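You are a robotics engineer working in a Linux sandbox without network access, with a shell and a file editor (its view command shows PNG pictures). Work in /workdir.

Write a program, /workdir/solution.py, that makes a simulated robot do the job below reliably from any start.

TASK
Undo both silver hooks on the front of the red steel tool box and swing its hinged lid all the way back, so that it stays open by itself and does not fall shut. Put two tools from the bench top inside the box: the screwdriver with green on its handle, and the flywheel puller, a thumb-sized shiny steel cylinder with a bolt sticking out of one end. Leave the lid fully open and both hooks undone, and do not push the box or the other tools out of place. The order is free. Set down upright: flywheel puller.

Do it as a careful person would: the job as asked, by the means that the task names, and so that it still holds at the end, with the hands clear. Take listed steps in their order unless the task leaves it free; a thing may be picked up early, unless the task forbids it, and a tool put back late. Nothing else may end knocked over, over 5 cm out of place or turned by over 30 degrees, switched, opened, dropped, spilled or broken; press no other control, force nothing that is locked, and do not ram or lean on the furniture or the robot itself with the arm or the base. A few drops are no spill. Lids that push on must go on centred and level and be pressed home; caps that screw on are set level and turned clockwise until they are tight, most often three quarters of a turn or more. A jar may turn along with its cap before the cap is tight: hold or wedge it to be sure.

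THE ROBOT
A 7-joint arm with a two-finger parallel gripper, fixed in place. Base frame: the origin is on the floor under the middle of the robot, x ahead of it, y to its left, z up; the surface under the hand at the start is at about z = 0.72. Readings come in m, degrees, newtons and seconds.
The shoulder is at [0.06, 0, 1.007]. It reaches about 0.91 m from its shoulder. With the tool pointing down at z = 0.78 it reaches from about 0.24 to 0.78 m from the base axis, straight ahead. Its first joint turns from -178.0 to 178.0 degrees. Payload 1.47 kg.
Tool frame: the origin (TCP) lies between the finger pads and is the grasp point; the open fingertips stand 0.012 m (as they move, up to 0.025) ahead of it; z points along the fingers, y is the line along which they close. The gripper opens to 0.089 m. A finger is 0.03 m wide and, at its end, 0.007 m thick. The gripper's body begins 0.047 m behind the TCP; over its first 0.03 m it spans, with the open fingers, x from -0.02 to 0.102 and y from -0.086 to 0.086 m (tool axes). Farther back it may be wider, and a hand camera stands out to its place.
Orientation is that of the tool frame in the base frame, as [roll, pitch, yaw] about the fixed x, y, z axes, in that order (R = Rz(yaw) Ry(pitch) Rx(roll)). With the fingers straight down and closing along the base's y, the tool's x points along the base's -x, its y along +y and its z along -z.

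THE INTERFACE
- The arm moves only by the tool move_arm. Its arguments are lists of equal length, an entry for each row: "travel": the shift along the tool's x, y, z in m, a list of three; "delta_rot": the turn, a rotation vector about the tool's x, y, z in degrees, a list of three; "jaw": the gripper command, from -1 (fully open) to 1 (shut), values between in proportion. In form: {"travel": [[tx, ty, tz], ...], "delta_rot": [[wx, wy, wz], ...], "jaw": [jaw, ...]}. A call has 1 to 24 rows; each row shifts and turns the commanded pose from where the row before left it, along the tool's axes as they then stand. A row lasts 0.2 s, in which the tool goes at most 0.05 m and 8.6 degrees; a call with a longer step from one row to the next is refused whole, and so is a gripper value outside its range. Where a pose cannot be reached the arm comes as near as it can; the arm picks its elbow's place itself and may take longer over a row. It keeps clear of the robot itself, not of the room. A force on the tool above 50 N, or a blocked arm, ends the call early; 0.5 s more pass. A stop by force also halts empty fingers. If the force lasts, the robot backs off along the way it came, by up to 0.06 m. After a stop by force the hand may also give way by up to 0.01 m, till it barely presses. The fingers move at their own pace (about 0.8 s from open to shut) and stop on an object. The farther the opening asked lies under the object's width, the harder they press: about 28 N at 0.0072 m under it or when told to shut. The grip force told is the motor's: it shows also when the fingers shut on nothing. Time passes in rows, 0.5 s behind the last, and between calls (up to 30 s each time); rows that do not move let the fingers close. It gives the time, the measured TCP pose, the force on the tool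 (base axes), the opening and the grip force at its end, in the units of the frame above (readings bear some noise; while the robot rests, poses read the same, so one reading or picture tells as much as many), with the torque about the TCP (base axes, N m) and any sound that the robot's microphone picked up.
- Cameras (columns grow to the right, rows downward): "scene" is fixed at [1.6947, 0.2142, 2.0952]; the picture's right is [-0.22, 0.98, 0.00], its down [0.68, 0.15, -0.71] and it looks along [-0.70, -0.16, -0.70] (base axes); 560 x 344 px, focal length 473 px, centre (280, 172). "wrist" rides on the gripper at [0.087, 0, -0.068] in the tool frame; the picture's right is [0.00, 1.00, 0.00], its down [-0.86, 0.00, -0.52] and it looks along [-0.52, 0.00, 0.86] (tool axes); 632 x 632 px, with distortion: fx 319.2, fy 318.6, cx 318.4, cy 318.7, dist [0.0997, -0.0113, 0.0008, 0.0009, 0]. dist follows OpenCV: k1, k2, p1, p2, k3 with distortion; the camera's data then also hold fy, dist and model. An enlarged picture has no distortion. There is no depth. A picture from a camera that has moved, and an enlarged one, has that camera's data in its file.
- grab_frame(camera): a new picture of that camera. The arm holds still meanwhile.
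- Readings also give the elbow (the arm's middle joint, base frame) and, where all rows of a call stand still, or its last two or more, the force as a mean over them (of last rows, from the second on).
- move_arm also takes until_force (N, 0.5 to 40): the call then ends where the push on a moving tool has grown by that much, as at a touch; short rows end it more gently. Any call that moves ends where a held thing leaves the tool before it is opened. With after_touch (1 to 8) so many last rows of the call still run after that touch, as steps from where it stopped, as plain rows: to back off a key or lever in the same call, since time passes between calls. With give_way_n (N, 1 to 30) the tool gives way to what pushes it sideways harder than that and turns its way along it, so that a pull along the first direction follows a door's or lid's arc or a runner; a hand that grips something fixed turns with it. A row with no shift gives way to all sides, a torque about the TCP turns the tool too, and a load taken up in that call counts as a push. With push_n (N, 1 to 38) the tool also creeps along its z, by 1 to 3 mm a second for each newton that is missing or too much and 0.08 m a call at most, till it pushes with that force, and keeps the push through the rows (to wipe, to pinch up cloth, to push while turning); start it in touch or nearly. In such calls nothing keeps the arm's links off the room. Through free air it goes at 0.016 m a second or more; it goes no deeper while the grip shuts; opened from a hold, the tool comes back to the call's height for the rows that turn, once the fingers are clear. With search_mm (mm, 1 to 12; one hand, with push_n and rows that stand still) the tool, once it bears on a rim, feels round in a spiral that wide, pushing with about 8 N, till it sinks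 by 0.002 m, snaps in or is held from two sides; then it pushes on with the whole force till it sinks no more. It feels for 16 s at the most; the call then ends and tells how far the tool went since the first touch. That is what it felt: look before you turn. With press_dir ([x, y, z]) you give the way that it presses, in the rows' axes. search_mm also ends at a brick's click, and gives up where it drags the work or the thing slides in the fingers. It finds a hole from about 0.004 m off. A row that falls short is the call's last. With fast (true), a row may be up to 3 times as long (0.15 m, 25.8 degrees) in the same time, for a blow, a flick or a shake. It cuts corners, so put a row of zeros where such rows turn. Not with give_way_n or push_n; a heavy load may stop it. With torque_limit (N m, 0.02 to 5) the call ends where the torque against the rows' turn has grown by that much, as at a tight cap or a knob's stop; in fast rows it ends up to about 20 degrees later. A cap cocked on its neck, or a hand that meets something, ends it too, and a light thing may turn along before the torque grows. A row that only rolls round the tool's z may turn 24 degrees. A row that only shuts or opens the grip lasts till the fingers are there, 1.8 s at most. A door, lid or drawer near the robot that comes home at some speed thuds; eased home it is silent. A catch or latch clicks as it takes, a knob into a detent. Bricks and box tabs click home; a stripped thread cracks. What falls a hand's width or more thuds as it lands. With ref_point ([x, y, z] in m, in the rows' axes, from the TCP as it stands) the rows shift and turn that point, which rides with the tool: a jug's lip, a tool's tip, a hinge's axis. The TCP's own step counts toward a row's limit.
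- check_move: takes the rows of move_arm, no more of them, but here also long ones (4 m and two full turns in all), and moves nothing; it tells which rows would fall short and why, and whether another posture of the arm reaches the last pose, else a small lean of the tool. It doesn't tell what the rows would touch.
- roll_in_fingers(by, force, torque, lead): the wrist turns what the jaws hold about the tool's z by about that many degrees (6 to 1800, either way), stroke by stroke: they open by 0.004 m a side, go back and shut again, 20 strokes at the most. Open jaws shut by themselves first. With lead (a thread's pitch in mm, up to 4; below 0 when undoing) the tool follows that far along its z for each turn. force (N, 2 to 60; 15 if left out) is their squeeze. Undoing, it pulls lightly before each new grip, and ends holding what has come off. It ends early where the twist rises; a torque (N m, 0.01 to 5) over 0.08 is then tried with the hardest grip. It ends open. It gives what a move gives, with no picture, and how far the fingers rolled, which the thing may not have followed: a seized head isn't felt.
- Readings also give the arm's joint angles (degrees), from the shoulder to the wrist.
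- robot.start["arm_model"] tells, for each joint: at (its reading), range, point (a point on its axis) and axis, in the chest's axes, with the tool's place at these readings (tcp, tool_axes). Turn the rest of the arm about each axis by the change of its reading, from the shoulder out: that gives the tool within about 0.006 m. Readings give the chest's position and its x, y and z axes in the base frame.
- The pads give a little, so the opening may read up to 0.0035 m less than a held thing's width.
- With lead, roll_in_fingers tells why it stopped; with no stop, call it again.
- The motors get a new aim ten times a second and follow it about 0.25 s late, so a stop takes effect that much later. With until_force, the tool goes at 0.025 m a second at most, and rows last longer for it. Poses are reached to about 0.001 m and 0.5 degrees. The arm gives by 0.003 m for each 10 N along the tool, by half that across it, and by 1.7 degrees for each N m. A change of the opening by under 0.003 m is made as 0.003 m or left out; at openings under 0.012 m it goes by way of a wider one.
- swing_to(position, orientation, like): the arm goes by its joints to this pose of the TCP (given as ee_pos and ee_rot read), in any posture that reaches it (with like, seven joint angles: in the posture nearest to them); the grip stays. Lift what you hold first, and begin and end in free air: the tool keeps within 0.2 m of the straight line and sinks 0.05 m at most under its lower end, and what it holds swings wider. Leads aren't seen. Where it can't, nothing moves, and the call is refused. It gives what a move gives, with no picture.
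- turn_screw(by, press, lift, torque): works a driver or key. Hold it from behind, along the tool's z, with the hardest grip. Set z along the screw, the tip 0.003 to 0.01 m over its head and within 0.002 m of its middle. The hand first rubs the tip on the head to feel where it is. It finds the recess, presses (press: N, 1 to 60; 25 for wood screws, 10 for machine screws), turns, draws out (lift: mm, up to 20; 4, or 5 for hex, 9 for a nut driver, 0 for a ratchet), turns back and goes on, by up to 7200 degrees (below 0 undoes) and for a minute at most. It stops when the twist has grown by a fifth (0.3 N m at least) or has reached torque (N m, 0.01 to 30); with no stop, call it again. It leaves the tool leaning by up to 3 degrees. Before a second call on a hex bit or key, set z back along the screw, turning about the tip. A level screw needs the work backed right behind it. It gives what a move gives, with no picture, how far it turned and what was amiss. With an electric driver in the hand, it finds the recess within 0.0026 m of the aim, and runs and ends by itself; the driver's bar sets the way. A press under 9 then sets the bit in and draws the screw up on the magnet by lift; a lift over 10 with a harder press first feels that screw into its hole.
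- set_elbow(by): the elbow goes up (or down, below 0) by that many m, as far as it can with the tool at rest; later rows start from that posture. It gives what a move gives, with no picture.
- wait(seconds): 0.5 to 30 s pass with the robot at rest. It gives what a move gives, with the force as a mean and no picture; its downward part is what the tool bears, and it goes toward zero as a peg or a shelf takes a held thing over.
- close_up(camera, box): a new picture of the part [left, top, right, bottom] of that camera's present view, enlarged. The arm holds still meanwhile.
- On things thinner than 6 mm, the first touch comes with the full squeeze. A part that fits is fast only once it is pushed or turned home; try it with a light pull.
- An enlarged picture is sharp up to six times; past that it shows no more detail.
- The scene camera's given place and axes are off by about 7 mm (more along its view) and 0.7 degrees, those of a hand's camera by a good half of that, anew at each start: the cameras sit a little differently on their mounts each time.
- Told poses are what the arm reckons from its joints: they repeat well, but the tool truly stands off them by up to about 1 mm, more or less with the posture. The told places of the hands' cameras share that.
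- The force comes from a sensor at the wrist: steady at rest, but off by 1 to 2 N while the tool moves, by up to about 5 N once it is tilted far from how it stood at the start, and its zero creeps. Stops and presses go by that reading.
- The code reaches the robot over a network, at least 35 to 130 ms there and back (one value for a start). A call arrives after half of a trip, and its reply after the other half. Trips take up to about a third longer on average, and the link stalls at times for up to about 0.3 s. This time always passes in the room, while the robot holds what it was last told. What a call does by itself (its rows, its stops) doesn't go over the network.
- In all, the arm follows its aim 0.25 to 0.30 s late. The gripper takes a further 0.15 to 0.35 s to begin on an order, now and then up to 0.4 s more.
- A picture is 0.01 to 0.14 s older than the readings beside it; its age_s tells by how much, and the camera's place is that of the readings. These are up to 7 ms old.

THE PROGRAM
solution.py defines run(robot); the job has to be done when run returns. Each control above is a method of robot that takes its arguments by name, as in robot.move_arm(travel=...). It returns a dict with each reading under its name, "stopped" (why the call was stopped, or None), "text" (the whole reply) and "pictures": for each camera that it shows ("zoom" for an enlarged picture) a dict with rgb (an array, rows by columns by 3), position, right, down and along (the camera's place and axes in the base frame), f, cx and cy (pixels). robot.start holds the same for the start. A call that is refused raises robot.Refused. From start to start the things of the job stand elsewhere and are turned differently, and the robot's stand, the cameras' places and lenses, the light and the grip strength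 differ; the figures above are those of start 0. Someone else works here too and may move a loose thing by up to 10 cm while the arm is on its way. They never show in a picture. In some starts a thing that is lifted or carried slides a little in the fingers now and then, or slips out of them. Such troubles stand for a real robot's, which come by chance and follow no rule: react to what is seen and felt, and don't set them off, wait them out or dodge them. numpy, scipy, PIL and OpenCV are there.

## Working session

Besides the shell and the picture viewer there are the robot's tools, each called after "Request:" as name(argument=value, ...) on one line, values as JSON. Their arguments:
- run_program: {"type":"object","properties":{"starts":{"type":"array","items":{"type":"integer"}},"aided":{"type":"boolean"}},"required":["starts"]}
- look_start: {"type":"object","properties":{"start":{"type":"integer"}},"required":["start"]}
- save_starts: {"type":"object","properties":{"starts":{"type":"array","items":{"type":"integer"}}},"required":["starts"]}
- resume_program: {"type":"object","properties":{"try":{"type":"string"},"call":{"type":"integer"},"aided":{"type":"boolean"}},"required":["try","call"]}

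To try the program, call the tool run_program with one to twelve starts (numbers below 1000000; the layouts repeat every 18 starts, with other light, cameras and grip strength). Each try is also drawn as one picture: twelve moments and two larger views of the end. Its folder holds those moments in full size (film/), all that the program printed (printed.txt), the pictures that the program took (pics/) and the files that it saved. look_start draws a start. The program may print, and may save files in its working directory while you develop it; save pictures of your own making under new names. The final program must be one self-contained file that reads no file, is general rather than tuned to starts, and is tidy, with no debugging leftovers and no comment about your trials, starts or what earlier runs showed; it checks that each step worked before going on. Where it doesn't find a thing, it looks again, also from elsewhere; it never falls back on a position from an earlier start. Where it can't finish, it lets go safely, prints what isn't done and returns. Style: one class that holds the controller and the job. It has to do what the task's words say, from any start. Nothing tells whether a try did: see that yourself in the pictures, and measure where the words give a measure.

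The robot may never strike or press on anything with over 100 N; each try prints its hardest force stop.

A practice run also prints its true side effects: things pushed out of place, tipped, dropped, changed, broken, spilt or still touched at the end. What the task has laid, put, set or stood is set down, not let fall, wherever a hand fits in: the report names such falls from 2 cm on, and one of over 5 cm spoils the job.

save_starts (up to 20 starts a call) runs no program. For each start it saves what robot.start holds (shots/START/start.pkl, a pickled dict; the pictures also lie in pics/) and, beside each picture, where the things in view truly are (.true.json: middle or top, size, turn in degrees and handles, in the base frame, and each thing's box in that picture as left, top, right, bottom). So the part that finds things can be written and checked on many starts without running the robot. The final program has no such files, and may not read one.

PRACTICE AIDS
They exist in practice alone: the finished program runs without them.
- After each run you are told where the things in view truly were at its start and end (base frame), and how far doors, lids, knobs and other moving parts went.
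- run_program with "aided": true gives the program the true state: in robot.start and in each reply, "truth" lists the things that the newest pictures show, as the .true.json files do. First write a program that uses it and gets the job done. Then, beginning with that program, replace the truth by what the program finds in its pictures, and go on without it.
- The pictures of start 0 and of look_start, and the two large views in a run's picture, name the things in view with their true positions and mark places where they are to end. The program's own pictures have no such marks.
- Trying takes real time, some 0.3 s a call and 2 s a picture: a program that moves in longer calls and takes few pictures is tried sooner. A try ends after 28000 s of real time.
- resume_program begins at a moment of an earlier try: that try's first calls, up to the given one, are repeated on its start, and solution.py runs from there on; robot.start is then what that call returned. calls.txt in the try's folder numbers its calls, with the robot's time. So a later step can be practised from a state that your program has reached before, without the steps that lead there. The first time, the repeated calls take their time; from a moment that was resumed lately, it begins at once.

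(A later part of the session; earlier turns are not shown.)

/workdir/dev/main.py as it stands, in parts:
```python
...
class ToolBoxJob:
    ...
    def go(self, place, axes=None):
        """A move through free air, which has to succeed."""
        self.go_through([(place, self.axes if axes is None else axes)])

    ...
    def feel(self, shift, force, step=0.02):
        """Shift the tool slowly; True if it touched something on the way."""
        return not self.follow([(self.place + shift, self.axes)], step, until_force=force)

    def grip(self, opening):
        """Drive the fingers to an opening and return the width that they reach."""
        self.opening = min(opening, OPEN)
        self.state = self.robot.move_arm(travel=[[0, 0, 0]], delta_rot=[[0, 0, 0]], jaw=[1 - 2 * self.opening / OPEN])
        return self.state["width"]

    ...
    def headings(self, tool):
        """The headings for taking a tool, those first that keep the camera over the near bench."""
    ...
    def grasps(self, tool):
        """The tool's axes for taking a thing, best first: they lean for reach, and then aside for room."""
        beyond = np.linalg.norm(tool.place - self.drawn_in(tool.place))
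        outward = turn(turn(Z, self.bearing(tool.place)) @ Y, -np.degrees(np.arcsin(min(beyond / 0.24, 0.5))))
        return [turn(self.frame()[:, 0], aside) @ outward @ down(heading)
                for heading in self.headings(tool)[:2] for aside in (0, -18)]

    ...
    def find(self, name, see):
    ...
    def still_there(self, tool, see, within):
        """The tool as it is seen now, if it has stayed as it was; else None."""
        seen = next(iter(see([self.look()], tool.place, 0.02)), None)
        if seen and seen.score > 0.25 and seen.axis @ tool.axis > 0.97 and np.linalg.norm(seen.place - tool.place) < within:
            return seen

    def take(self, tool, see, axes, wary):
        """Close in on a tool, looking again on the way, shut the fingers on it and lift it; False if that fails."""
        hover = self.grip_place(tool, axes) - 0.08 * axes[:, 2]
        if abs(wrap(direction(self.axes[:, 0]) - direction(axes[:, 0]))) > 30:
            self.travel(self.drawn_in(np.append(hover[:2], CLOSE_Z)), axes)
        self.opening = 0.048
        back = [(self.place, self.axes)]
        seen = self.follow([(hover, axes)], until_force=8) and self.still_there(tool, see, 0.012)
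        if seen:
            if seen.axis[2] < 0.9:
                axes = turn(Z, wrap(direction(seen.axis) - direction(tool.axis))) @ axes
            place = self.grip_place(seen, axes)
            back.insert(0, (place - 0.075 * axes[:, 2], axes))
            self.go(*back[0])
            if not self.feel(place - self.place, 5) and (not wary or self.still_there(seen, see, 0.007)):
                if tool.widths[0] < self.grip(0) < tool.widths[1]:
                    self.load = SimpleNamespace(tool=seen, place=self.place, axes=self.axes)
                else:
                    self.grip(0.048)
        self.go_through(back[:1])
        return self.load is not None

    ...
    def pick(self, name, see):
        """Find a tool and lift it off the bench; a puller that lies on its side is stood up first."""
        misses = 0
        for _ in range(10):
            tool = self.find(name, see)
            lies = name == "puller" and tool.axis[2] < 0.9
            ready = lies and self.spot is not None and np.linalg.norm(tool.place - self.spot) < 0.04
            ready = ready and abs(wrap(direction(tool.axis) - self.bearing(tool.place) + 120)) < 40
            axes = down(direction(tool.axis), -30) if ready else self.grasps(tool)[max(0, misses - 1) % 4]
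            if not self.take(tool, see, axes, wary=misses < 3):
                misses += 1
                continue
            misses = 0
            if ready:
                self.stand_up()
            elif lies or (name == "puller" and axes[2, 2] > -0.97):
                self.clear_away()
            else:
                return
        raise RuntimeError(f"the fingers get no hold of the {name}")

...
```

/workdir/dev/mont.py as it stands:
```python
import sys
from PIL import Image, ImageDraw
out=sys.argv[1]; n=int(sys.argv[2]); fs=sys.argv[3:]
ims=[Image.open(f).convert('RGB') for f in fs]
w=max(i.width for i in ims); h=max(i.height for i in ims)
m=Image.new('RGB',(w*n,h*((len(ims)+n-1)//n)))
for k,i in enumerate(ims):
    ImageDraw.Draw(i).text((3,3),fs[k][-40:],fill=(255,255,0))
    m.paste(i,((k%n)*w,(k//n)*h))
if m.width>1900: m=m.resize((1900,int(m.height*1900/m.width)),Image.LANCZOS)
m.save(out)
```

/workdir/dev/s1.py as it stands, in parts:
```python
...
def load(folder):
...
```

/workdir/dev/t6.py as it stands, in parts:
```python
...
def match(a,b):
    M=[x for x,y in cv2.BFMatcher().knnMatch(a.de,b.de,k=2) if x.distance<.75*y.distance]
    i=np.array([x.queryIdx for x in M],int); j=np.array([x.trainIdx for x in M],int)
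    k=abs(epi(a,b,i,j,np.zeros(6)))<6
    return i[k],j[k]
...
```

```bash
cd /workdir && cat > dev/show.py <<'E'
import sys,pickle,glob,subprocess,cv2
from PIL import Image
fs=[]
for a in sys.argv[2:]:
    run,ns=a.split(':'); d=glob.glob('runs/'+run+'*')[0] if not run.isdigit() else sorted(glob.glob('runs/*_start'+run))[-1]
    for n in ns.split(','):
        rgb=pickle.load(open(f'{d}/v{int(n):02d}_{n}.pkl','rb'))['pic']['rgb']
        if rgb.ndim<3: rgb=cv2.imdecode(rgb,1)
        f=f'/tmp/v/{d.split("/")[1][4:]}_{n}.png'; Image.fromarray(rgb).save(f); fs.append(f)
subprocess.run(['python3','dev/mont.py','/tmp/m.png',sys.argv[1]]+fs)
im=Image.open('/tmp/m.png'); k=min(1,1400/im.width); im.resize((int(im.width*k),int(im.height*k))).save('/tmp/m.png')
E
grep -v "^VIEW" runs/012_start5/log.txt | sed -n 10,62p | sed -E 's/stopped in row ([0-9]+): the force.*as was asked; the [a-z ]*/TOUCH /' | cut -c1-170; grep -n "^VIEW" runs/012_start5/log.txt | sed -n 18,32p | cut -c1-80
```

```text
follow t28 True p[ 0.681 -0.142  0.955] h70 q[-14, 35, 2, 71, -2, 74, -82] f[-0.2, -0.8, 0.5] w0.0888   [creep<travel<examine]
swing t33 True p[ 0.668 -0.143  0.955] h120 q[-14, 32, 1, 76, -1, 73, -133] f[0.1, -0.1, -0.1] w0.0888   [shift_to<examine<find<pick]
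follow t41 True p[ 0.674 -0.155  0.838] h120 q[-15, 39, 2, 83, -1, 58, -134] f[0.1, 0.2, 0.4] w0.0479   [take<pick]
follow t44 True p[ 0.676 -0.155  0.833] h120 q[-15, 40, 2, 83, -1, 57, -134] f[0.1, 0.0, 0.2] w0.0479   [go<take<pick]
follow t48 True p[ 0.674 -0.155  0.758] h120 q[-15, 47, 2, 84, -2, 50, -133] f[0.4, 0.0, 0.3] w0.0479   INHAND [-0.  1. 18.] yaw 180.0 tilt 0 [feel<take<pick]
grip t52 0.0269 p[ 0.674 -0.155  0.758] h120 q[-15, 47, 2, 84, -2, 50, -133] f[0.1, -0.1, 0.3] w0.0269   INHAND [-0.  1. 17.] yaw 180.0 tilt 0 [take<pick]
follow t53 True p[ 0.675 -0.156  0.832] h120 q[-16, 40, 2, 83, -2, 57, -133] f[0.1, 0.0, -1.1] w0.0269   INHAND [-1.  1. 17.] yaw 180.0 tilt 0 [take<pick]
follow t56 True p[ 0.654 -0.149  1.08 ] h120 q[-16, 32, 4, 54, -2, 94, -133] f[-0.4, 0.0, -1.3] w0.0269   INHAND [-0. -1. 17.] yaw 180.0 tilt 0 [rise<travel]
swing t57 True p[ 0.666 -0.093  1.079] h100 q[12, 23, -14, 74, -22, 78, -97] f[0.1, -0.1, -2.0] w0.0269   INHAND [-0.  0. 17.] yaw 163.0 tilt 28 [shift_to<travel]
follow t63 True p[ 0.703 -0.098  0.955] h100 q[10, 33, -13, 79, -22, 65, -92] f[0.4, 0.3, -1.5] w0.0269   INHAND [-0.  1. 17.] yaw 163.0 tilt 28 [creep<travel]
follow t70 True p[ 0.702 -0.098  0.805] h100 q[9, 44, -13, 87, -25, 48, -84] f[-0.1, 0.2, -1.6] w0.0269   INHAND [-0.  0. 18.] yaw 163.0 tilt 28 [creep<travel]
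follow t73 False p[ 0.703 -0.098  0.76 ] h100 q[8, 48, -13, 86, -26, 44, -81] f[0.1, 0.4, 0.2] w0.0269  TOUCH INHAND [-1.  0. 18.] yaw 163.0 tilt 28 [feel]
grip t74 0.0599 p[ 0.702 -0.098  0.76 ] h100 q[8, 48, -13, 87, -26, 44, -81] f[0.5, 0.1, 0.3] w0.0599   INHAND [ 42. -11.   7.] yaw -170.0 tilt 90 [_run_module_as_main]
follow t76 True p[ 0.696 -0.061  0.831] h100 q[12, 40, -12, 88, -26, 52, -81] f[0.3, 0.0, 0.7] w0.0599   [go]
follow t78 True p[ 0.669 -0.058  1.08 ] h100 q[12, 24, -10, 72, -24, 82, -94] f[0.3, 0.1, 0.3] w0.0599   [rise<travel]
grip t79 0.0888 p[ 0.669 -0.058  1.08 ] h100 q[12, 24, -10, 72, -24, 82, -94] f[0.2, 0.2, 0.3] w0.0888   [rise<travel]
swing t81 True p[ 0.45  -0.191  1.08 ] h90 q[-24, -9, -2, 108, 0, 81, -116] f[0.4, 0.3, 0.1] w0.0888   [shift_to<travel]
swing t85 True p[ 0.571 -0.09   1.08 ] h125 q[-15, 8, 6, 88, -1, 84, -134] f[0.3, -0.1, 0.1] w0.0888   [shift_to<travel]
swing t90 True p[ 0.58  -0.091  1.08 ] h60 q[-11, 10, 2, 86, 0, 84, -69] f[0.3, -0.1, 0.0] w0.0888   [shift_to<travel]
swing t94 True p[ 0.667 -0.083  1.08 ] h70 q[-10, 32, 4, 54, -2, 94, -77] f[0.2, 0.0, -0.2] w0.0888   [shift_to<travel<examine<find]
follow t99 True p[ 0.71  -0.089  0.955] h70 q[-10, 40, 3, 63, -2, 78, -76] f[0.1, 0.2, -0.1] w0.0888   [creep<travel<examine]
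swing t104 True p[ 0.697 -0.09   0.955] h120 q[-11, 36, 5, 68, -3, 76, -127] f[0.3, 0.2, 0.2] w0.0888   [shift_to<examine<find<pick]
follow t108 True p[ 0.667 -0.085  1.08 ] h120 q[-11, 32, 5, 54, -3, 94, -127] f[0.1, 0.2, 0.6] w0.0888   [rise<travel<examine]
swing t112 True p[ 0.67  -0.065  1.08 ] h-31 q[-5, 32, -2, 54, 1, 94, 24] f[0.3, 0.0, 0.1] w0.0888   [shift_to<travel<examine<find]
follow t118 True p[ 0.697 -0.067  0.955] h-31 q[-4, 36, -2, 69, 2, 75, 24] f[0.2, -0.1, 0.2] w0.0888   [creep<travel<examine]
swing t122 True p[ 0.687 -0.074  0.955] h-81 q[-6, 33, -2, 73, 1, 74, 74] f[0.3, -0.1, 0.1] w0.0888   [shift_to<examine<find<pick]
follow t130 True p[ 0.685 -0.059  0.829] h-81 q[-4, 39, -2, 85, 1, 56, 75] f[0.6, 0.0, 0.3] w0.0484   [take<pick]
follow t134 True p[ 0.685 -0.06   0.823] h-81 q[-4, 39, -2, 85, 1, 55, 75] f[0.8, 0.4, 0.2] w0.0484   [go<take<pick]
follow t137 False p[ 0.685 -0.06   0.758] h-81 q[-4, 45, -2, 86, 2, 48, 74] f[0.4, 0.2, 1.5] w0.0484  TOUCH INHAND [ 7.  0. 24.] yaw -170.0 tilt 90 [feel<take<pick]
follow t138 True p[ 0.684 -0.058  0.823] h-81 q[-4, 39, -2, 86, 2, 55, 75] f[0.3, 0.1, -0.5] w0.0484   [take<pick]
follow t141 True p[ 0.669 -0.058  1.08 ] h-81 q[-3, 32, -4, 55, 2, 93, 75] f[0.1, 0.0, 0.5] w0.0484   [rise<travel<examine]
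grip t142 0.0885 p[ 0.669 -0.058  1.08 ] h-81 q[-3, 32, -4, 55, 2, 93, 75] f[0.4, 0.0, 0.1] w0.0885   [rise<travel<examine<find]
swing t144 True p[ 0.67  -0.065  1.08 ] h-31 q[-8, 32, 3, 54, -2, 94, 26] f[0.3, 0.1, 0.0] w0.0885   [shift_to<travel<examine<find]
follow t150 True p[ 0.698 -0.067  0.954] h-31 q[-6, 36, -1, 69, 0, 75, 25] f[0.4, -0.1, 0.0] w0.0885   [creep<travel<examine]
swing t154 True p[ 0.687 -0.074  0.955] h-81 q[-6, 33, -2, 73, 1, 74, 74] f[0.3, 0.2, 0.0] w0.0885   [shift_to<examine<find<pick]
follow t162 True p[ 0.684 -0.059  0.829] h-81 q[-4, 39, -2, 86, 1, 56, 75] f[0.6, -0.2, -0.3] w0.0484   [take<pick]
follow t166 True p[ 0.686 -0.059  0.824] h-81 q[-4, 39, -2, 85, 1, 55, 75] f[0.4, 0.1, 0.4] w0.0484   [go<take<pick]
follow t169 False p[ 0.686 -0.059  0.758] h-81 q[-4, 46, -2, 86, 2, 48, 74] f[0.8, 0.3, 1.4] w0.0484  TOUCH INHAND [ 8.  1. 24.] yaw -170.0 tilt 90 [feel<take<pick]
follow t171 True p[ 0.684 -0.06   0.823] h-81 q[-4, 39, -2, 86, 2, 55, 74] f[0.6, 0.0, 0.2] w0.0484   [take<pick]
follow t173 True p[ 0.67  -0.058  1.08 ] h-81 q[-3, 32, -4, 54, 2, 94, 75] f[0.4, 0.0, -0.1] w0.0484   [rise<travel<examine]
grip t174 0.0885 p[ 0.67  -0.058  1.08 ] h-81 q[-3, 32, -4, 54, 2, 94, 75] f[0.7, 0.0, -0.1] w0.0885   [rise<travel<examine<find]
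swing t176 True p[ 0.67  -0.065  1.081] h-31 q[-8, 32, 3, 54, -2, 94, 26] f[0.8, 0.2, 0.1] w0.0885   [shift_to<travel<examine<find]
follow t182 True p[ 0.698 -0.066  0.954] h-31 q[-6, 36, -1, 69, 0, 75, 25] f[0.4, 0.0, 0.0] w0.0885   [creep<travel<examine]
swing t186 True p[ 0.687 -0.074  0.955] h-81 q[-6, 33, -1, 73, 0, 74, 74] f[0.6, 0.2, 0.0] w0.0885   [shift_to<examine<find<pick]
follow t195 True p[ 0.684 -0.029  0.828] h-81 q[8, 40, -7, 86, -16, 57, 93] f[0.6, 0.1, 0.0] w0.0484   [take<pick]
follow t198 True p[ 0.685 -0.03   0.824] h-81 q[9, 40, -8, 86, -16, 57, 93] f[0.6, -0.1, 0.0] w0.0484   [go<take<pick]
follow t202 False p[ 0.685 -0.052  0.76 ] h-81 q[7, 46, -8, 87, -16, 49, 93] f[0.6, -0.4, 1.8] w0.0484  TOUCH INHAND [ 6. -0. 29.] yaw -170.0 tilt 90 [feel<take<pick]
follow t203 True p[ 0.684 -0.029  0.824] h-81 q[9, 40, -8, 86, -16, 56, 93] f[0.4, -0.1, 0.4] w0.0484   [take<pick]
follow t206 True p[ 0.672 -0.029  1.078] h-81 q[10, 31, -9, 59, -13, 91, 83] f[0.9, 0.1, 0.1] w0.0484   [rise<travel<examine]
grip t208 0.0885 p[ 0.672 -0.029  1.08 ] h-81 q[10, 31, -9, 58, -13, 91, 83] f[0.7, 0.2, -0.1] w0.0885   [rise<travel<examine<find]
swing t210 True p[ 0.67  -0.064  1.08 ] h-31 q[-7, 33, 1, 54, -1, 94, 25] f[0.5, -0.2, -0.2] w0.0885   [shift_to<travel<examine<find]
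follow t216 True p[ 0.698 -0.068  0.955] h-31 q[-7, 36, 1, 69, -1, 75, 25] f[0.2, -0.1, 0.0] w0.0885   [creep<travel<examine]
swing t220 True p[ 0.687 -0.074  0.955] h-81 q[-5, 33, -2, 73, 1, 74, 74] f[0.5, -0.1, -0.1] w0.0885   [shift_to<examine<find<pick]
46:VIEW 18 ('flyw', [0.686, -0.067, 0.734], -170.0, 90) ('flat', [0.4, -0.363, 0
47:VIEW 19 ('flyw', [0.686, -0.067, 0.734], -170.0, 90) ('flat', [0.4, -0.363, 0
50:VIEW 20 ('flyw', [0.686, -0.067, 0.734], -170.0, 90) ('flat', [0.4, -0.363, 0
51:VIEW 21 ('flyw', [0.686, -0.067, 0.734], -170.0, 90) ('flat', [0.4, -0.363, 0
53:VIEW 22 ('flyw', [0.686, -0.067, 0.734], -170.0, 90) ('flat', [0.4, -0.363, 0
54:VIEW 23 ('flyw', [0.686, -0.067, 0.734], -170.0, 90) ('flat', [0.4, -0.363, 0
58:VIEW 24 ('flyw', [0.686, -0.067, 0.734], -170.0, 90) ('flat', [0.4, -0.363, 0
59:VIEW 25 ('flyw', [0.686, -0.067, 0.734], -170.0, 90) ('flat', [0.4, -0.363, 0
61:VIEW 26 ('flyw', [0.686, -0.067, 0.734], -170.0, 90) ('flat', [0.4, -0.363, 0
62:VIEW 27 ('flyw', [0.686, -0.067, 0.734], -170.0, 90) ('flat', [0.4, -0.363, 0
64:VIEW 28 ('flyw', [0.686, -0.067, 0.734], -170.0, 90) ('flat', [0.4, -0.363, 0
65:VIEW 29 ('flyw', [0.686, -0.067, 0.734], -170.0, 90) ('flat', [0.4, -0.363, 0
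73:VIEW 30 ('flyw', [0.686, -0.067, 0.734], -170.0, 90) ('flat', [0.4, -0.363, 0
74:VIEW 31 ('flyw', [0.686, -0.067, 0.734], -170.0, 90) ('flat', [0.4, -0.363, 0
76:VIEW 32 ('flyw', [0.686, -0.067, 0.734], -170.0, 90) ('flat', [0.4, -0.363, 0
```

```bash
cd /workdir && cat > dev/ed.py <<'E'
s=open('/workdir/dev/main.py').read()
def rep(a,b):
    global s
    assert s.count(a)==1,(s.count(a),a)
    s=s.replace(a,b)
def between(a,b,new):
    global s
    i=s.index(a); k=s.index(b,i) if b else len(s)
    s=s[:i]+new+s[k:]
def save():
    import ast; ast.parse(s); open('/workdir/dev/main.py','w').write(s)
E
python3 - <<'E'
exec(open('/workdir/dev/ed.py').read())
rep('''            if not self.feel(place - self.place, 5) and (not wary or self.still_there(seen, see, 0.007)):''',
'''            if self.reach_round(seen, place) and (not wary or self.still_there(seen, see, 0.007)):''')
rep('''    def take(self''','''    def reach_round(self, tool, place):
        """Bring the fingers down beside a tool; where a tip meets something next to it, once more and narrower."""
        for opening in (tool.widths[1] + 0.002, None):
            if not self.feel(place - self.place, 5):
                return True
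            short = np.linalg.norm(place - self.place)
            if short > 0.016:
                return False
            self.go(self.place - 0.003 * self.axes[:, 2])
            if opening:
                self.grip(opening)
        return short < 0.006

    def take(self''')
rep('''        misses = 0
        for _ in range(10):
            tool = self.find(name, see)
''','''        misses, tool = 0, None
        for _ in range(10):
            last, tool = tool, self.find(name, see)
            misses = misses + 1 if last and np.linalg.norm(tool.place - last.place) < 0.015 and tool.axis @ last.axis > 0.9 else 0
''')
rep('self.grasps(tool)[max(0, misses - 1) % 4]','self.grasps(tool)[misses % 4]')
rep('''wary=misses < 3):
                misses += 1
                continue
            misses = 0
''','''wary=misses < 2):
                continue
''')
rep('''                for heading in self.headings(tool)[:2] for aside in (0, -18)]''','''                for heading in self.headings(tool)[:2] for aside in (0, -18)]''')
save()
E
cat dev/main.py dev/dbg.py dev/e7.py > solution.py
cat > dev/lg.py <<'E'
import sys,re,glob
d=sorted(glob.glob('runs/'+sys.argv[1]+'*' if '_' in sys.argv[1] else 'runs/*_start'+sys.argv[1]))[-1]
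pat=sys.argv[2] if len(sys.argv)>2 else '.'
t0,t1=(int(sys.argv[3]),int(sys.argv[4])) if len(sys.argv)>4 else (0,1e9); t=0
for l in open(d+'/log.txt'):
    m=re.match(r'\w+ t(\d+)',l); t=int(m.group(1)) if m else t
    if t0<=t<=t1 and re.search(pat,l):
        l=re.sub(r'stopped in row \d+: the force on the tool changed by as much as was asked[^\[I]*','TOUCH ',l.strip())
        l=re.sub(r' +',' ',l).replace(', ',',').replace('0.','.').replace('True ','').replace('follow','F')
        print(l[:175])
E
```

```text
(no output)
```

Request:
run_program(starts=[5,12], aided=true)

```text
start 5: the program ran to its end; ended at 595 s after 370 calls; force stops 0; side effects: tool box lid was not taken as far as it goes; picture: runs/013_start5/film.png
truly, at the start (base frame, m): left tool box hook middle [0.667, 0.3, 0.833], turned to 0.0 degrees (shut 0.0, open 90.0); right tool box hook middle [0.433, 0.3, 0.833], turned to 0.0 degrees (shut 0.0, open 90.0); tool box lid middle [0.55, 0.212, 0.856], turned to -0.0 degrees (shut 0.0, open 100.0); flywheel puller middle [0.675, -0.155, 0.74], turned 180.0 degrees; flat screwdriver middle [0.4, -0.363, 0.731], turned -142.0 degrees; pliers middle [0.432, -0.017, 0.728], turned 70.0 degrees; small ring spanner middle [0.467, -0.049, 0.724], turned 67.0 degrees; long ring spanner middle [0.482, -0.077, 0.724], turned 66.0 degrees
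truly, at the end (base frame, m): left tool box hook middle [0.667, 0.3, 0.833], turned to 0.0 degrees (shut 0.0, open 90.0); right tool box hook middle [0.433, 0.3, 0.833], turned to 0.0 degrees (shut 0.0, open 90.0); tool box lid middle [0.55, 0.212, 0.856], turned to -0.0 degrees (shut 0.0, open 100.0); flywheel puller middle [0.677, -0.144, 0.74], turned 13.0 degrees; flat screwdriver middle [0.4, -0.363, 0.731], turned -142.0 degrees; oil plug bolt middle [0.809, -0.306, 1.036], turned 180.0 degrees; puller bolt middle [0.677, -0.144, 0.779], turned to 0.0 degrees (shut 0.0, open 1440.0); puller spindle middle [0.677, -0.144, 0.756], slid to 0.0 (shut 0.0, open 0.006); short t-spanner middle [0.614, -0.135, 0.73], turned 151.0 degrees; long t-spanner middle [0.592, -0.125, 0.727], turned 155.0 degrees; long ring spanner middle [0.482, -0.077, 0.724], turned 66.0 degrees; chain sprocket middle [0.767, -0.41, 1.05], turned 180.0 degrees; small ring spanner middle [0.467, -0.049, 0.724], turned 67.0 degrees; bent holding rod middle [0.7, -0.041, 0.723], turned 119.0 degrees; pliers middle [0.432, -0.017, 0.728], turned 70.0 degrees; flywheel middle [0.906, -0.334, 1.071], turned 180.0 degrees
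truly, parts that move: left tool box hook turns from 0 (shut) to 90 (open) degrees: 0 at the start, 0 to 0 on the way, 0 at the end; right tool box hook turns from 0 (shut) to 90 (open) degrees: 0 at the start, 0 to 0 on the way, 0 at the end; tool box lid turns from 0 (shut) to 100 (open) degrees: -0 at the start, -0 to -0 on the way, -0 at the end; puller bolt turns from 0 (shut) to 1440 (open) degrees: 0 at the start, 0 to 0 on the way, 0 at the end; puller spindle slides from 0 (shut) to 6 (open) mm: 0 at the start, 0 to 0 on the way, 0 at the end; stator lead root turns from -70 (shut) to 70 (open) degrees: 0 at the start, 0 to 0 on the way, 0 at the end; breather hose tip turns from -70 (shut) to 70 (open) degrees: -0 at the start, -0 to -0 on the way, -0 at the end; stator lead arch turns from -70 (shut) to 70 (open) degrees: -0.5 at the start, -0.5 to -0.5 on the way, -0.5 at the end
0 (array([ 0.7112, -0.0829,  0.734 ]), array([-0.206 ,  0.9785,  0.    ]))
1 (array([ 0.6753, -0.1397,  0.7345]), array([-0.3084, -0.9509, -0.0257]))
2 (array([ 0.677 , -0.144 ,  0.7197]), array([0., 0., 1.]))

start 12: the program crashed; ended at 564 s after 322 calls; force stops 0; side effects: puller tipped; tool box lid was not taken as far as it goes; picture: runs/013_start12/film.png
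truly, at the start (base frame, m): left tool box hook middle [0.717, 0.2, 0.833], turned to 0.0 degrees (shut 0.0, open 90.0); right tool box hook middle [0.483, 0.2, 0.833], turned to 0.0 degrees (shut 0.0, open 90.0); tool box lid middle [0.6, 0.112, 0.856], turned to -0.0 degrees (shut 0.0, open 100.0); flywheel puller middle [0.725, -0.255, 0.74], turned 180.0 degrees; flat screwdriver middle [0.385, -0.437, 0.731], turned -94.0 degrees
truly, at the end (base frame, m): left tool box hook middle [0.717, 0.2, 0.833], turned to 0.0 degrees (shut 0.0, open 90.0); right tool box hook middle [0.483, 0.2, 0.833], turned to 0.0 degrees (shut 0.0, open 90.0); tool box lid middle [0.6, 0.112, 0.856], turned to -0.0 degrees (shut 0.0, open 100.0); flywheel puller middle [0.702, -0.269, 0.735], turned 152.0 degrees; flat screwdriver middle [0.385, -0.437, 0.731], turned -94.0 degrees; puller spindle middle [0.695, -0.282, 0.735], slid to 0.0 (shut 0.0, open 0.006); short t-spanner middle [0.691, -0.253, 0.729], turned 152.0 degrees; puller bolt middle [0.684, -0.303, 0.735], turned to 0.0 degrees (shut 0.0, open 1440.0); long t-spanner middle [0.641, -0.225, 0.727], turned 155.0 degrees; bent holding rod middle [0.756, -0.139, 0.723], turned 118.0 degrees; long ring spanner middle [0.532, -0.177, 0.724], turned 66.0 degrees; cover bolt middle [0.871, -0.295, 0.724], turned 1.0 degrees; flywheel nut middle [0.835, -0.125, 0.725], turned -160.0 degrees; small ring spanner middle [0.517, -0.149, 0.724], turned 67.0 degrees; cover bolt middle [0.804, -0.05, 0.724], turned -116.0 degrees; pliers middle [0.482, -0.117, 0.728], turned 70.0 degrees
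truly, parts that move: left tool box hook turns from 0 (shut) to 90 (open) degrees: 0 at the start, 0 to 0 on the way, 0 at the end; right tool box hook turns from 0 (shut) to 90 (open) degrees: 0 at the start, 0 to 0 on the way, 0 at the end; tool box lid turns from 0 (shut) to 100 (open) degrees: -0 at the start, -0 to -0 on the way, -0 at the end; puller bolt turns from 0 (shut) to 1440 (open) degrees: 0 at the start, 0 to 0 on the way, 0 at the end; puller spindle slides from 0 (shut) to 6 (open) mm: 0 at the start, 0 to 0 on the way, 0 at the end
0 (array([ 0.6811, -0.2327,  0.735 ]), array([-0.5958, -0.8031,  0.    ]))
Traceback (most recent call last):
  File "solution.py", line 913, in run
    j.pick('puller',see)
    ~~~~~~^^^^^^^^^^^^^^
  File "solution.py", line 753, in pick
    raise RuntimeError(f"the fingers get no hold of the {name}")
RuntimeError: the fingers get no hold of the puller
```

```bash
cd /workdir && python3 dev/lg.py 013_start12 'reach_round|^grip.*\[take' | sed -E 's/q\[[^]]*\] //' | head -40; python3 dev/lg.py 013_start5 'stand_up|clear_away|set_down' | sed -E 's/f\[[^]]*\] //' | head -14;  python3 dev/show.py 4 013_start12:26,27,28,29,30,31,32,33
```

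```text
F t50 p[ .724 -.255 .758] h-180 f[-.4,.1,-.2] w.0479 INHAND [ . . 18.] yaw 18.0 tilt 0 [feel<reach_round<take<pick]
grip t54 .027 p[ .724 -.255 .758] h-180 f[-.3,.0,-.2] w.027 INHAND [-. . 17.] yaw 18.0 tilt 0 [take<pick]
F t148 False p[ .666 -.256 .756] h-126 f[.0,-.2,.2] w.0483 TOUCH INHAND [-8. 1. 21.] yaw 145.0 tilt 90 [feel<reach_round<take<pick]
F t149 p[ .665 -.256 .76 ] h-126 f[.0,-.1,-.3] w.0483 INHAND [-8. -. 24.] yaw 145.0 tilt 90 [go<reach_round<take]
grip t150 .0353 p[ .665 -.256 .759] h-126 f[-.1,-.2,-.3] w.0353 INHAND [-8. -. 24.] yaw 145.0 tilt 90 [reach_round<take<pick]
F t152 False p[ .665 -.256 .759] h-126 f[-.5,.1,.1] w.0353 TOUCH INHAND [-8. -. 24.] yaw 145.0 tilt 90 [feel<reach_round<take<pick]
F t152 p[ .665 -.256 .762] h-126 f[-.1,-.1,-.2] w.0353 INHAND [-8. -. 27.] yaw 145.0 tilt 90 [go<reach_round<take]
F t186 False p[ .667 -.247 .763] h-126 f[.2,.1,-.2] w.0483 TOUCH INHAND [-7. -2. 28.] yaw 146.0 tilt 90 [feel<reach_round<take<pick]
F t187 p[ .666 -.246 .766] h-126 f[-.1,.4,-.2] w.0483 INHAND [-7. -2. 31.] yaw 146.0 tilt 90 [go<reach_round<take]
grip t188 .0353 p[ .666 -.246 .766] h-126 f[-.1,.4,-.1] w.0353 INHAND [-7. -3. 31.] yaw 146.0 tilt 90 [reach_round<take<pick]
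F t189 False p[ .666 -.246 .765] h-126 f[-.2,.2,-.2] w.0353 TOUCH INHAND [-8. -3. 3.] yaw 147.0 tilt 90 [feel<reach_round<take<pick]
F t190 p[ .666 -.245 .768] h-126 f[-.3,.1,-.3] w.0353 INHAND [-7. -3. 33.] yaw 147.0 tilt 90 [go<reach_round<take]
F t235 False p[ .668 -.258 .754] h55 f[-.5,.1,-.1] w.0483 TOUCH INHAND [ 8. 2. 18.] yaw 147.0 tilt 90 [feel<reach_round<take<pick]
F t236 p[ .668 -.258 .758] h55 f[-.3,-.1,-.1] w.0483 INHAND [ 8. 1. 22.] yaw 147.0 tilt 90 [go<reach_round<take]
grip t238 .0346 p[ .669 -.258 .759] h55 f[.7,-.7,1.8] w.0346 INHAND [ 8. 3. 23.] yaw 147.0 tilt 90 [reach_round<take<pick]
F t239 False p[ .668 -.258 .758] h56 f[-1.1,.2,1.9] w.035 TOUCH INHAND [ 8. 3. 22.] yaw 147.0 tilt 90 [feel<reach_round<take<pick]
F t240 p[ .669 -.258 .762] h56 f[-.3,.1,.3] w.0346 INHAND [ 8. 4. 26.] yaw 147.0 tilt 90 [go<reach_round<take]
F t286 p[ .671 -.252 .755] h56 f[-.3,.1,-.1] w.0475 INHAND [ 7. 8. 21.] yaw 147.0 tilt 90 [feel<reach_round<take<pick]
grip t291 .0369 p[ .671 -.252 .757] h56 f[-.7,-.3,3.3] w.0369 INHAND [ 7. 4. 23.] yaw 156.0 tilt 91 [take<pick]
grip t293 .0483 p[ .67 -.252 .755] h56 f[-.3,.1,-.1] w.0483 INHAND [ 7. 6. 21.] yaw 156.0 tilt 92 [take<pick]
F t327 p[ .676 -.263 .749] h-118 f[-.4,-.1,-.1] w.0483 INHAND [-8. . 15.] yaw 156.0 tilt 92 [feel<reach_round<take<pick]
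grip t332 .0369 p[ .676 -.263 .749] h-118 f[-.6,-.1,-2.3] w.0369 INHAND [-7. -3. 13.] yaw 152.0 tilt 90 [take<pick]
grip t334 .0475 p[ .676 -.263 .75 ] h-118 f[-.3,-.3,.1] w.0475 INHAND [-7. -3. 14.] yaw 152.0 tilt 90 [take<pick]
F t368 p[ .679 -.259 .755] h-119 f[-.2,-.2,.0] w.0475 INHAND [-8. 1. 18.] yaw 152.0 tilt 90 [feel<reach_round<take<pick]
grip t374 .0361 p[ .678 -.259 .755] h-119 f[.1,-.2,.3] w.0361 INHAND [-8. -4. 19.] yaw 156.0 tilt 91 [take<pick]
grip t375 .0475 p[ .678 -.259 .755] h-119 f[-.2,-.1,.2] w.0475 INHAND [-8. -5. 19.] yaw 153.0 tilt 90 [take<pick]
F t420 p[ .683 -.267 .748] h62 f[-.1,-.3,.0] w.0479 INHAND [ 8. -. 14.] yaw 153.0 tilt 90 [feel<reach_round<take<pick]
grip t426 .0361 p[ .683 -.267 .749] h62 f[-.4,-.3,.1] w.0361 INHAND [ 8. 4. 13.] yaw 152.0 tilt 90 [take<pick]
grip t427 .0479 p[ .683 -.267 .749] h62 f[-.1,-.3,.1] w.0479 INHAND [ 8. 3. 14.] yaw 152.0 tilt 90 [take<pick]
F t473 p[ .686 -.263 .755] h61 f[.0,-.1,-.2] w.0479 INHAND [ 8. . 19.] yaw 152.0 tilt 90 [feel<reach_round<take<pick]
grip t479 .0357 p[ .687 -.263 .756] h61 f[.0,-.3,.0] w.0357 INHAND [ 7. 4. 2.] yaw 153.0 tilt 90 [take<pick]
grip t480 .0479 p[ .687 -.262 .756] h61 f[-.3,.1,-.3] w.0479 INHAND [ 8. 4. 2.] yaw 152.0 tilt 90 [take<pick]
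F t516 p[ .69 -.271 .748] h-118 f[.1,-.1,.2] w.0483 INHAND [-8. -. 13.] yaw 152.0 tilt 90 [feel<reach_round<take<pick]
grip t522 .0361 p[ .69 -.271 .748] h-118 f[.2,.0,.3] w.0361 INHAND [-8. -4. 12.] yaw 153.0 tilt 90 [take<pick]
grip t523 .0479 p[ .69 -.271 .748] h-118 f[.0,.1,.0] w.0479 INHAND [-8. -4. 12.] yaw 152.0 tilt 90 [take<pick]
F t556 p[ .694 -.267 .755] h-119 f[-.2,.0,.0] w.0475 INHAND [-8. 1. 17.] yaw 152.0 tilt 90 [feel<reach_round<take<pick]
grip t562 .0357 p[ .694 -.267 .757] h-119 f[-2.5,1.2,3.2] w.0357 INHAND [-8. -4. 22.] yaw 152.0 tilt 90 [take<pick]
grip t563 .0479 p[ .694 -.267 .757] h-119 f[-.6,.1,.0] w.0479 INHAND [-8. -4. 22.] yaw 152.0 tilt 90 [take<pick]
swing t150 p[ .43 -.39 1.08] h90 q[-50,12,4,83,-1,84,-136] w.0311 INHAND [ 5. -. 18.] yaw 1.0 tilt 89 [shift_to<travel<bare_spot<clear_away]
swing t153 p[ .471 -.45 1.08 ] h12 q[-47,30,-2,57,1,93,-61] w.0311 INHAND [ 5. . 18.] yaw -77.0 tilt 89 [shift_to<travel<clear_away<pick]
F t159 p[ .47 -.45 .954] h12 q[-46,28,-2,81,1,71,-60] w.0311 INHAND [ 5. -1. 18.] yaw -77.0 tilt 89 [creep<travel<clear_away]
F t166 p[ .47 -.449 .789] h12 q[-46,39,-2,93,2,49,-61] w.0311 INHAND [ 5. -. 18.] yaw -77.0 tilt 89 [creep<travel<clear_away]
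F t168 False p[ .47 -.449 .752] h12 q[-46,42,-2,93,2,45,-61] w.0311 TOUCH INHAND [ 5. . 18.] yaw -77.0 tilt 89 [feel<set_down<move_on_bench<clear_away]
grip t170 .044 p[ .47 -.449 .752] h12 q[-46,42,-2,93,2,45,-61] w.044 INHAND [ 5. . 18.] yaw -77.0 tilt 90 [set_down<move_on_bench<clear_away<pick]
F t171 p[ .47 -.449 .892] h12 q[-46,30,-2,88,2,62,-61] w.044 [go<set_down<move_on_bench]
F t211 p[ .421 -.46 .889] h-168 q[-67,22,8,107,36,48,84] w.0311 INHAND [-7. . 24.] yaw -77.0 tilt 90 [go<stand_up<pick]
swing t215 p[ .456 -.437 .887] h-48 q[-46,24,-2,140,-1,-44,1] w.0311 INHAND [-6. 1. 24.] yaw 42.0 tilt 0 [shift_to<stand_up<pick]
F t221 False p[ .457 -.438 .758] h-48 q[-46,50,-2,130,0,-59,2] w.0311 TOUCH INHAND [-6. . 24.] yaw 42.0 tilt 0 [feel<set_down<move_on_bench<stand_up]
grip t222 .0445 p[ .456 -.437 .758] h-48 q[-46,50,-2,130,0,-60,2] w.0445 INHAND [-7. . 25.] yaw 42.0 tilt 0 [set_down<move_on_bench<stand_up<pick]
F t224 p[ .374 -.347 .828] h-48 q[-45,30,-3,159,0,-69,2] w.0445 [go<set_down<move_on_bench]
swing t386 p[ .43 -.391 1.08 ] h90 q[-51,12,5,83,-1,84,-136] w.0311 INHAND [-8. . 19.] yaw -147.0 tilt 108 [shift_to<travel<bare_spot<clear_away]
swing t393 p[ .476 -.447 1.081] h-168 q[-33,40,-15,43,-8,102,120] w.0311 INHAND [-8. -. 19.] yaw -77.0 tilt 90 [shift_to<travel<clear_away<pick]
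```

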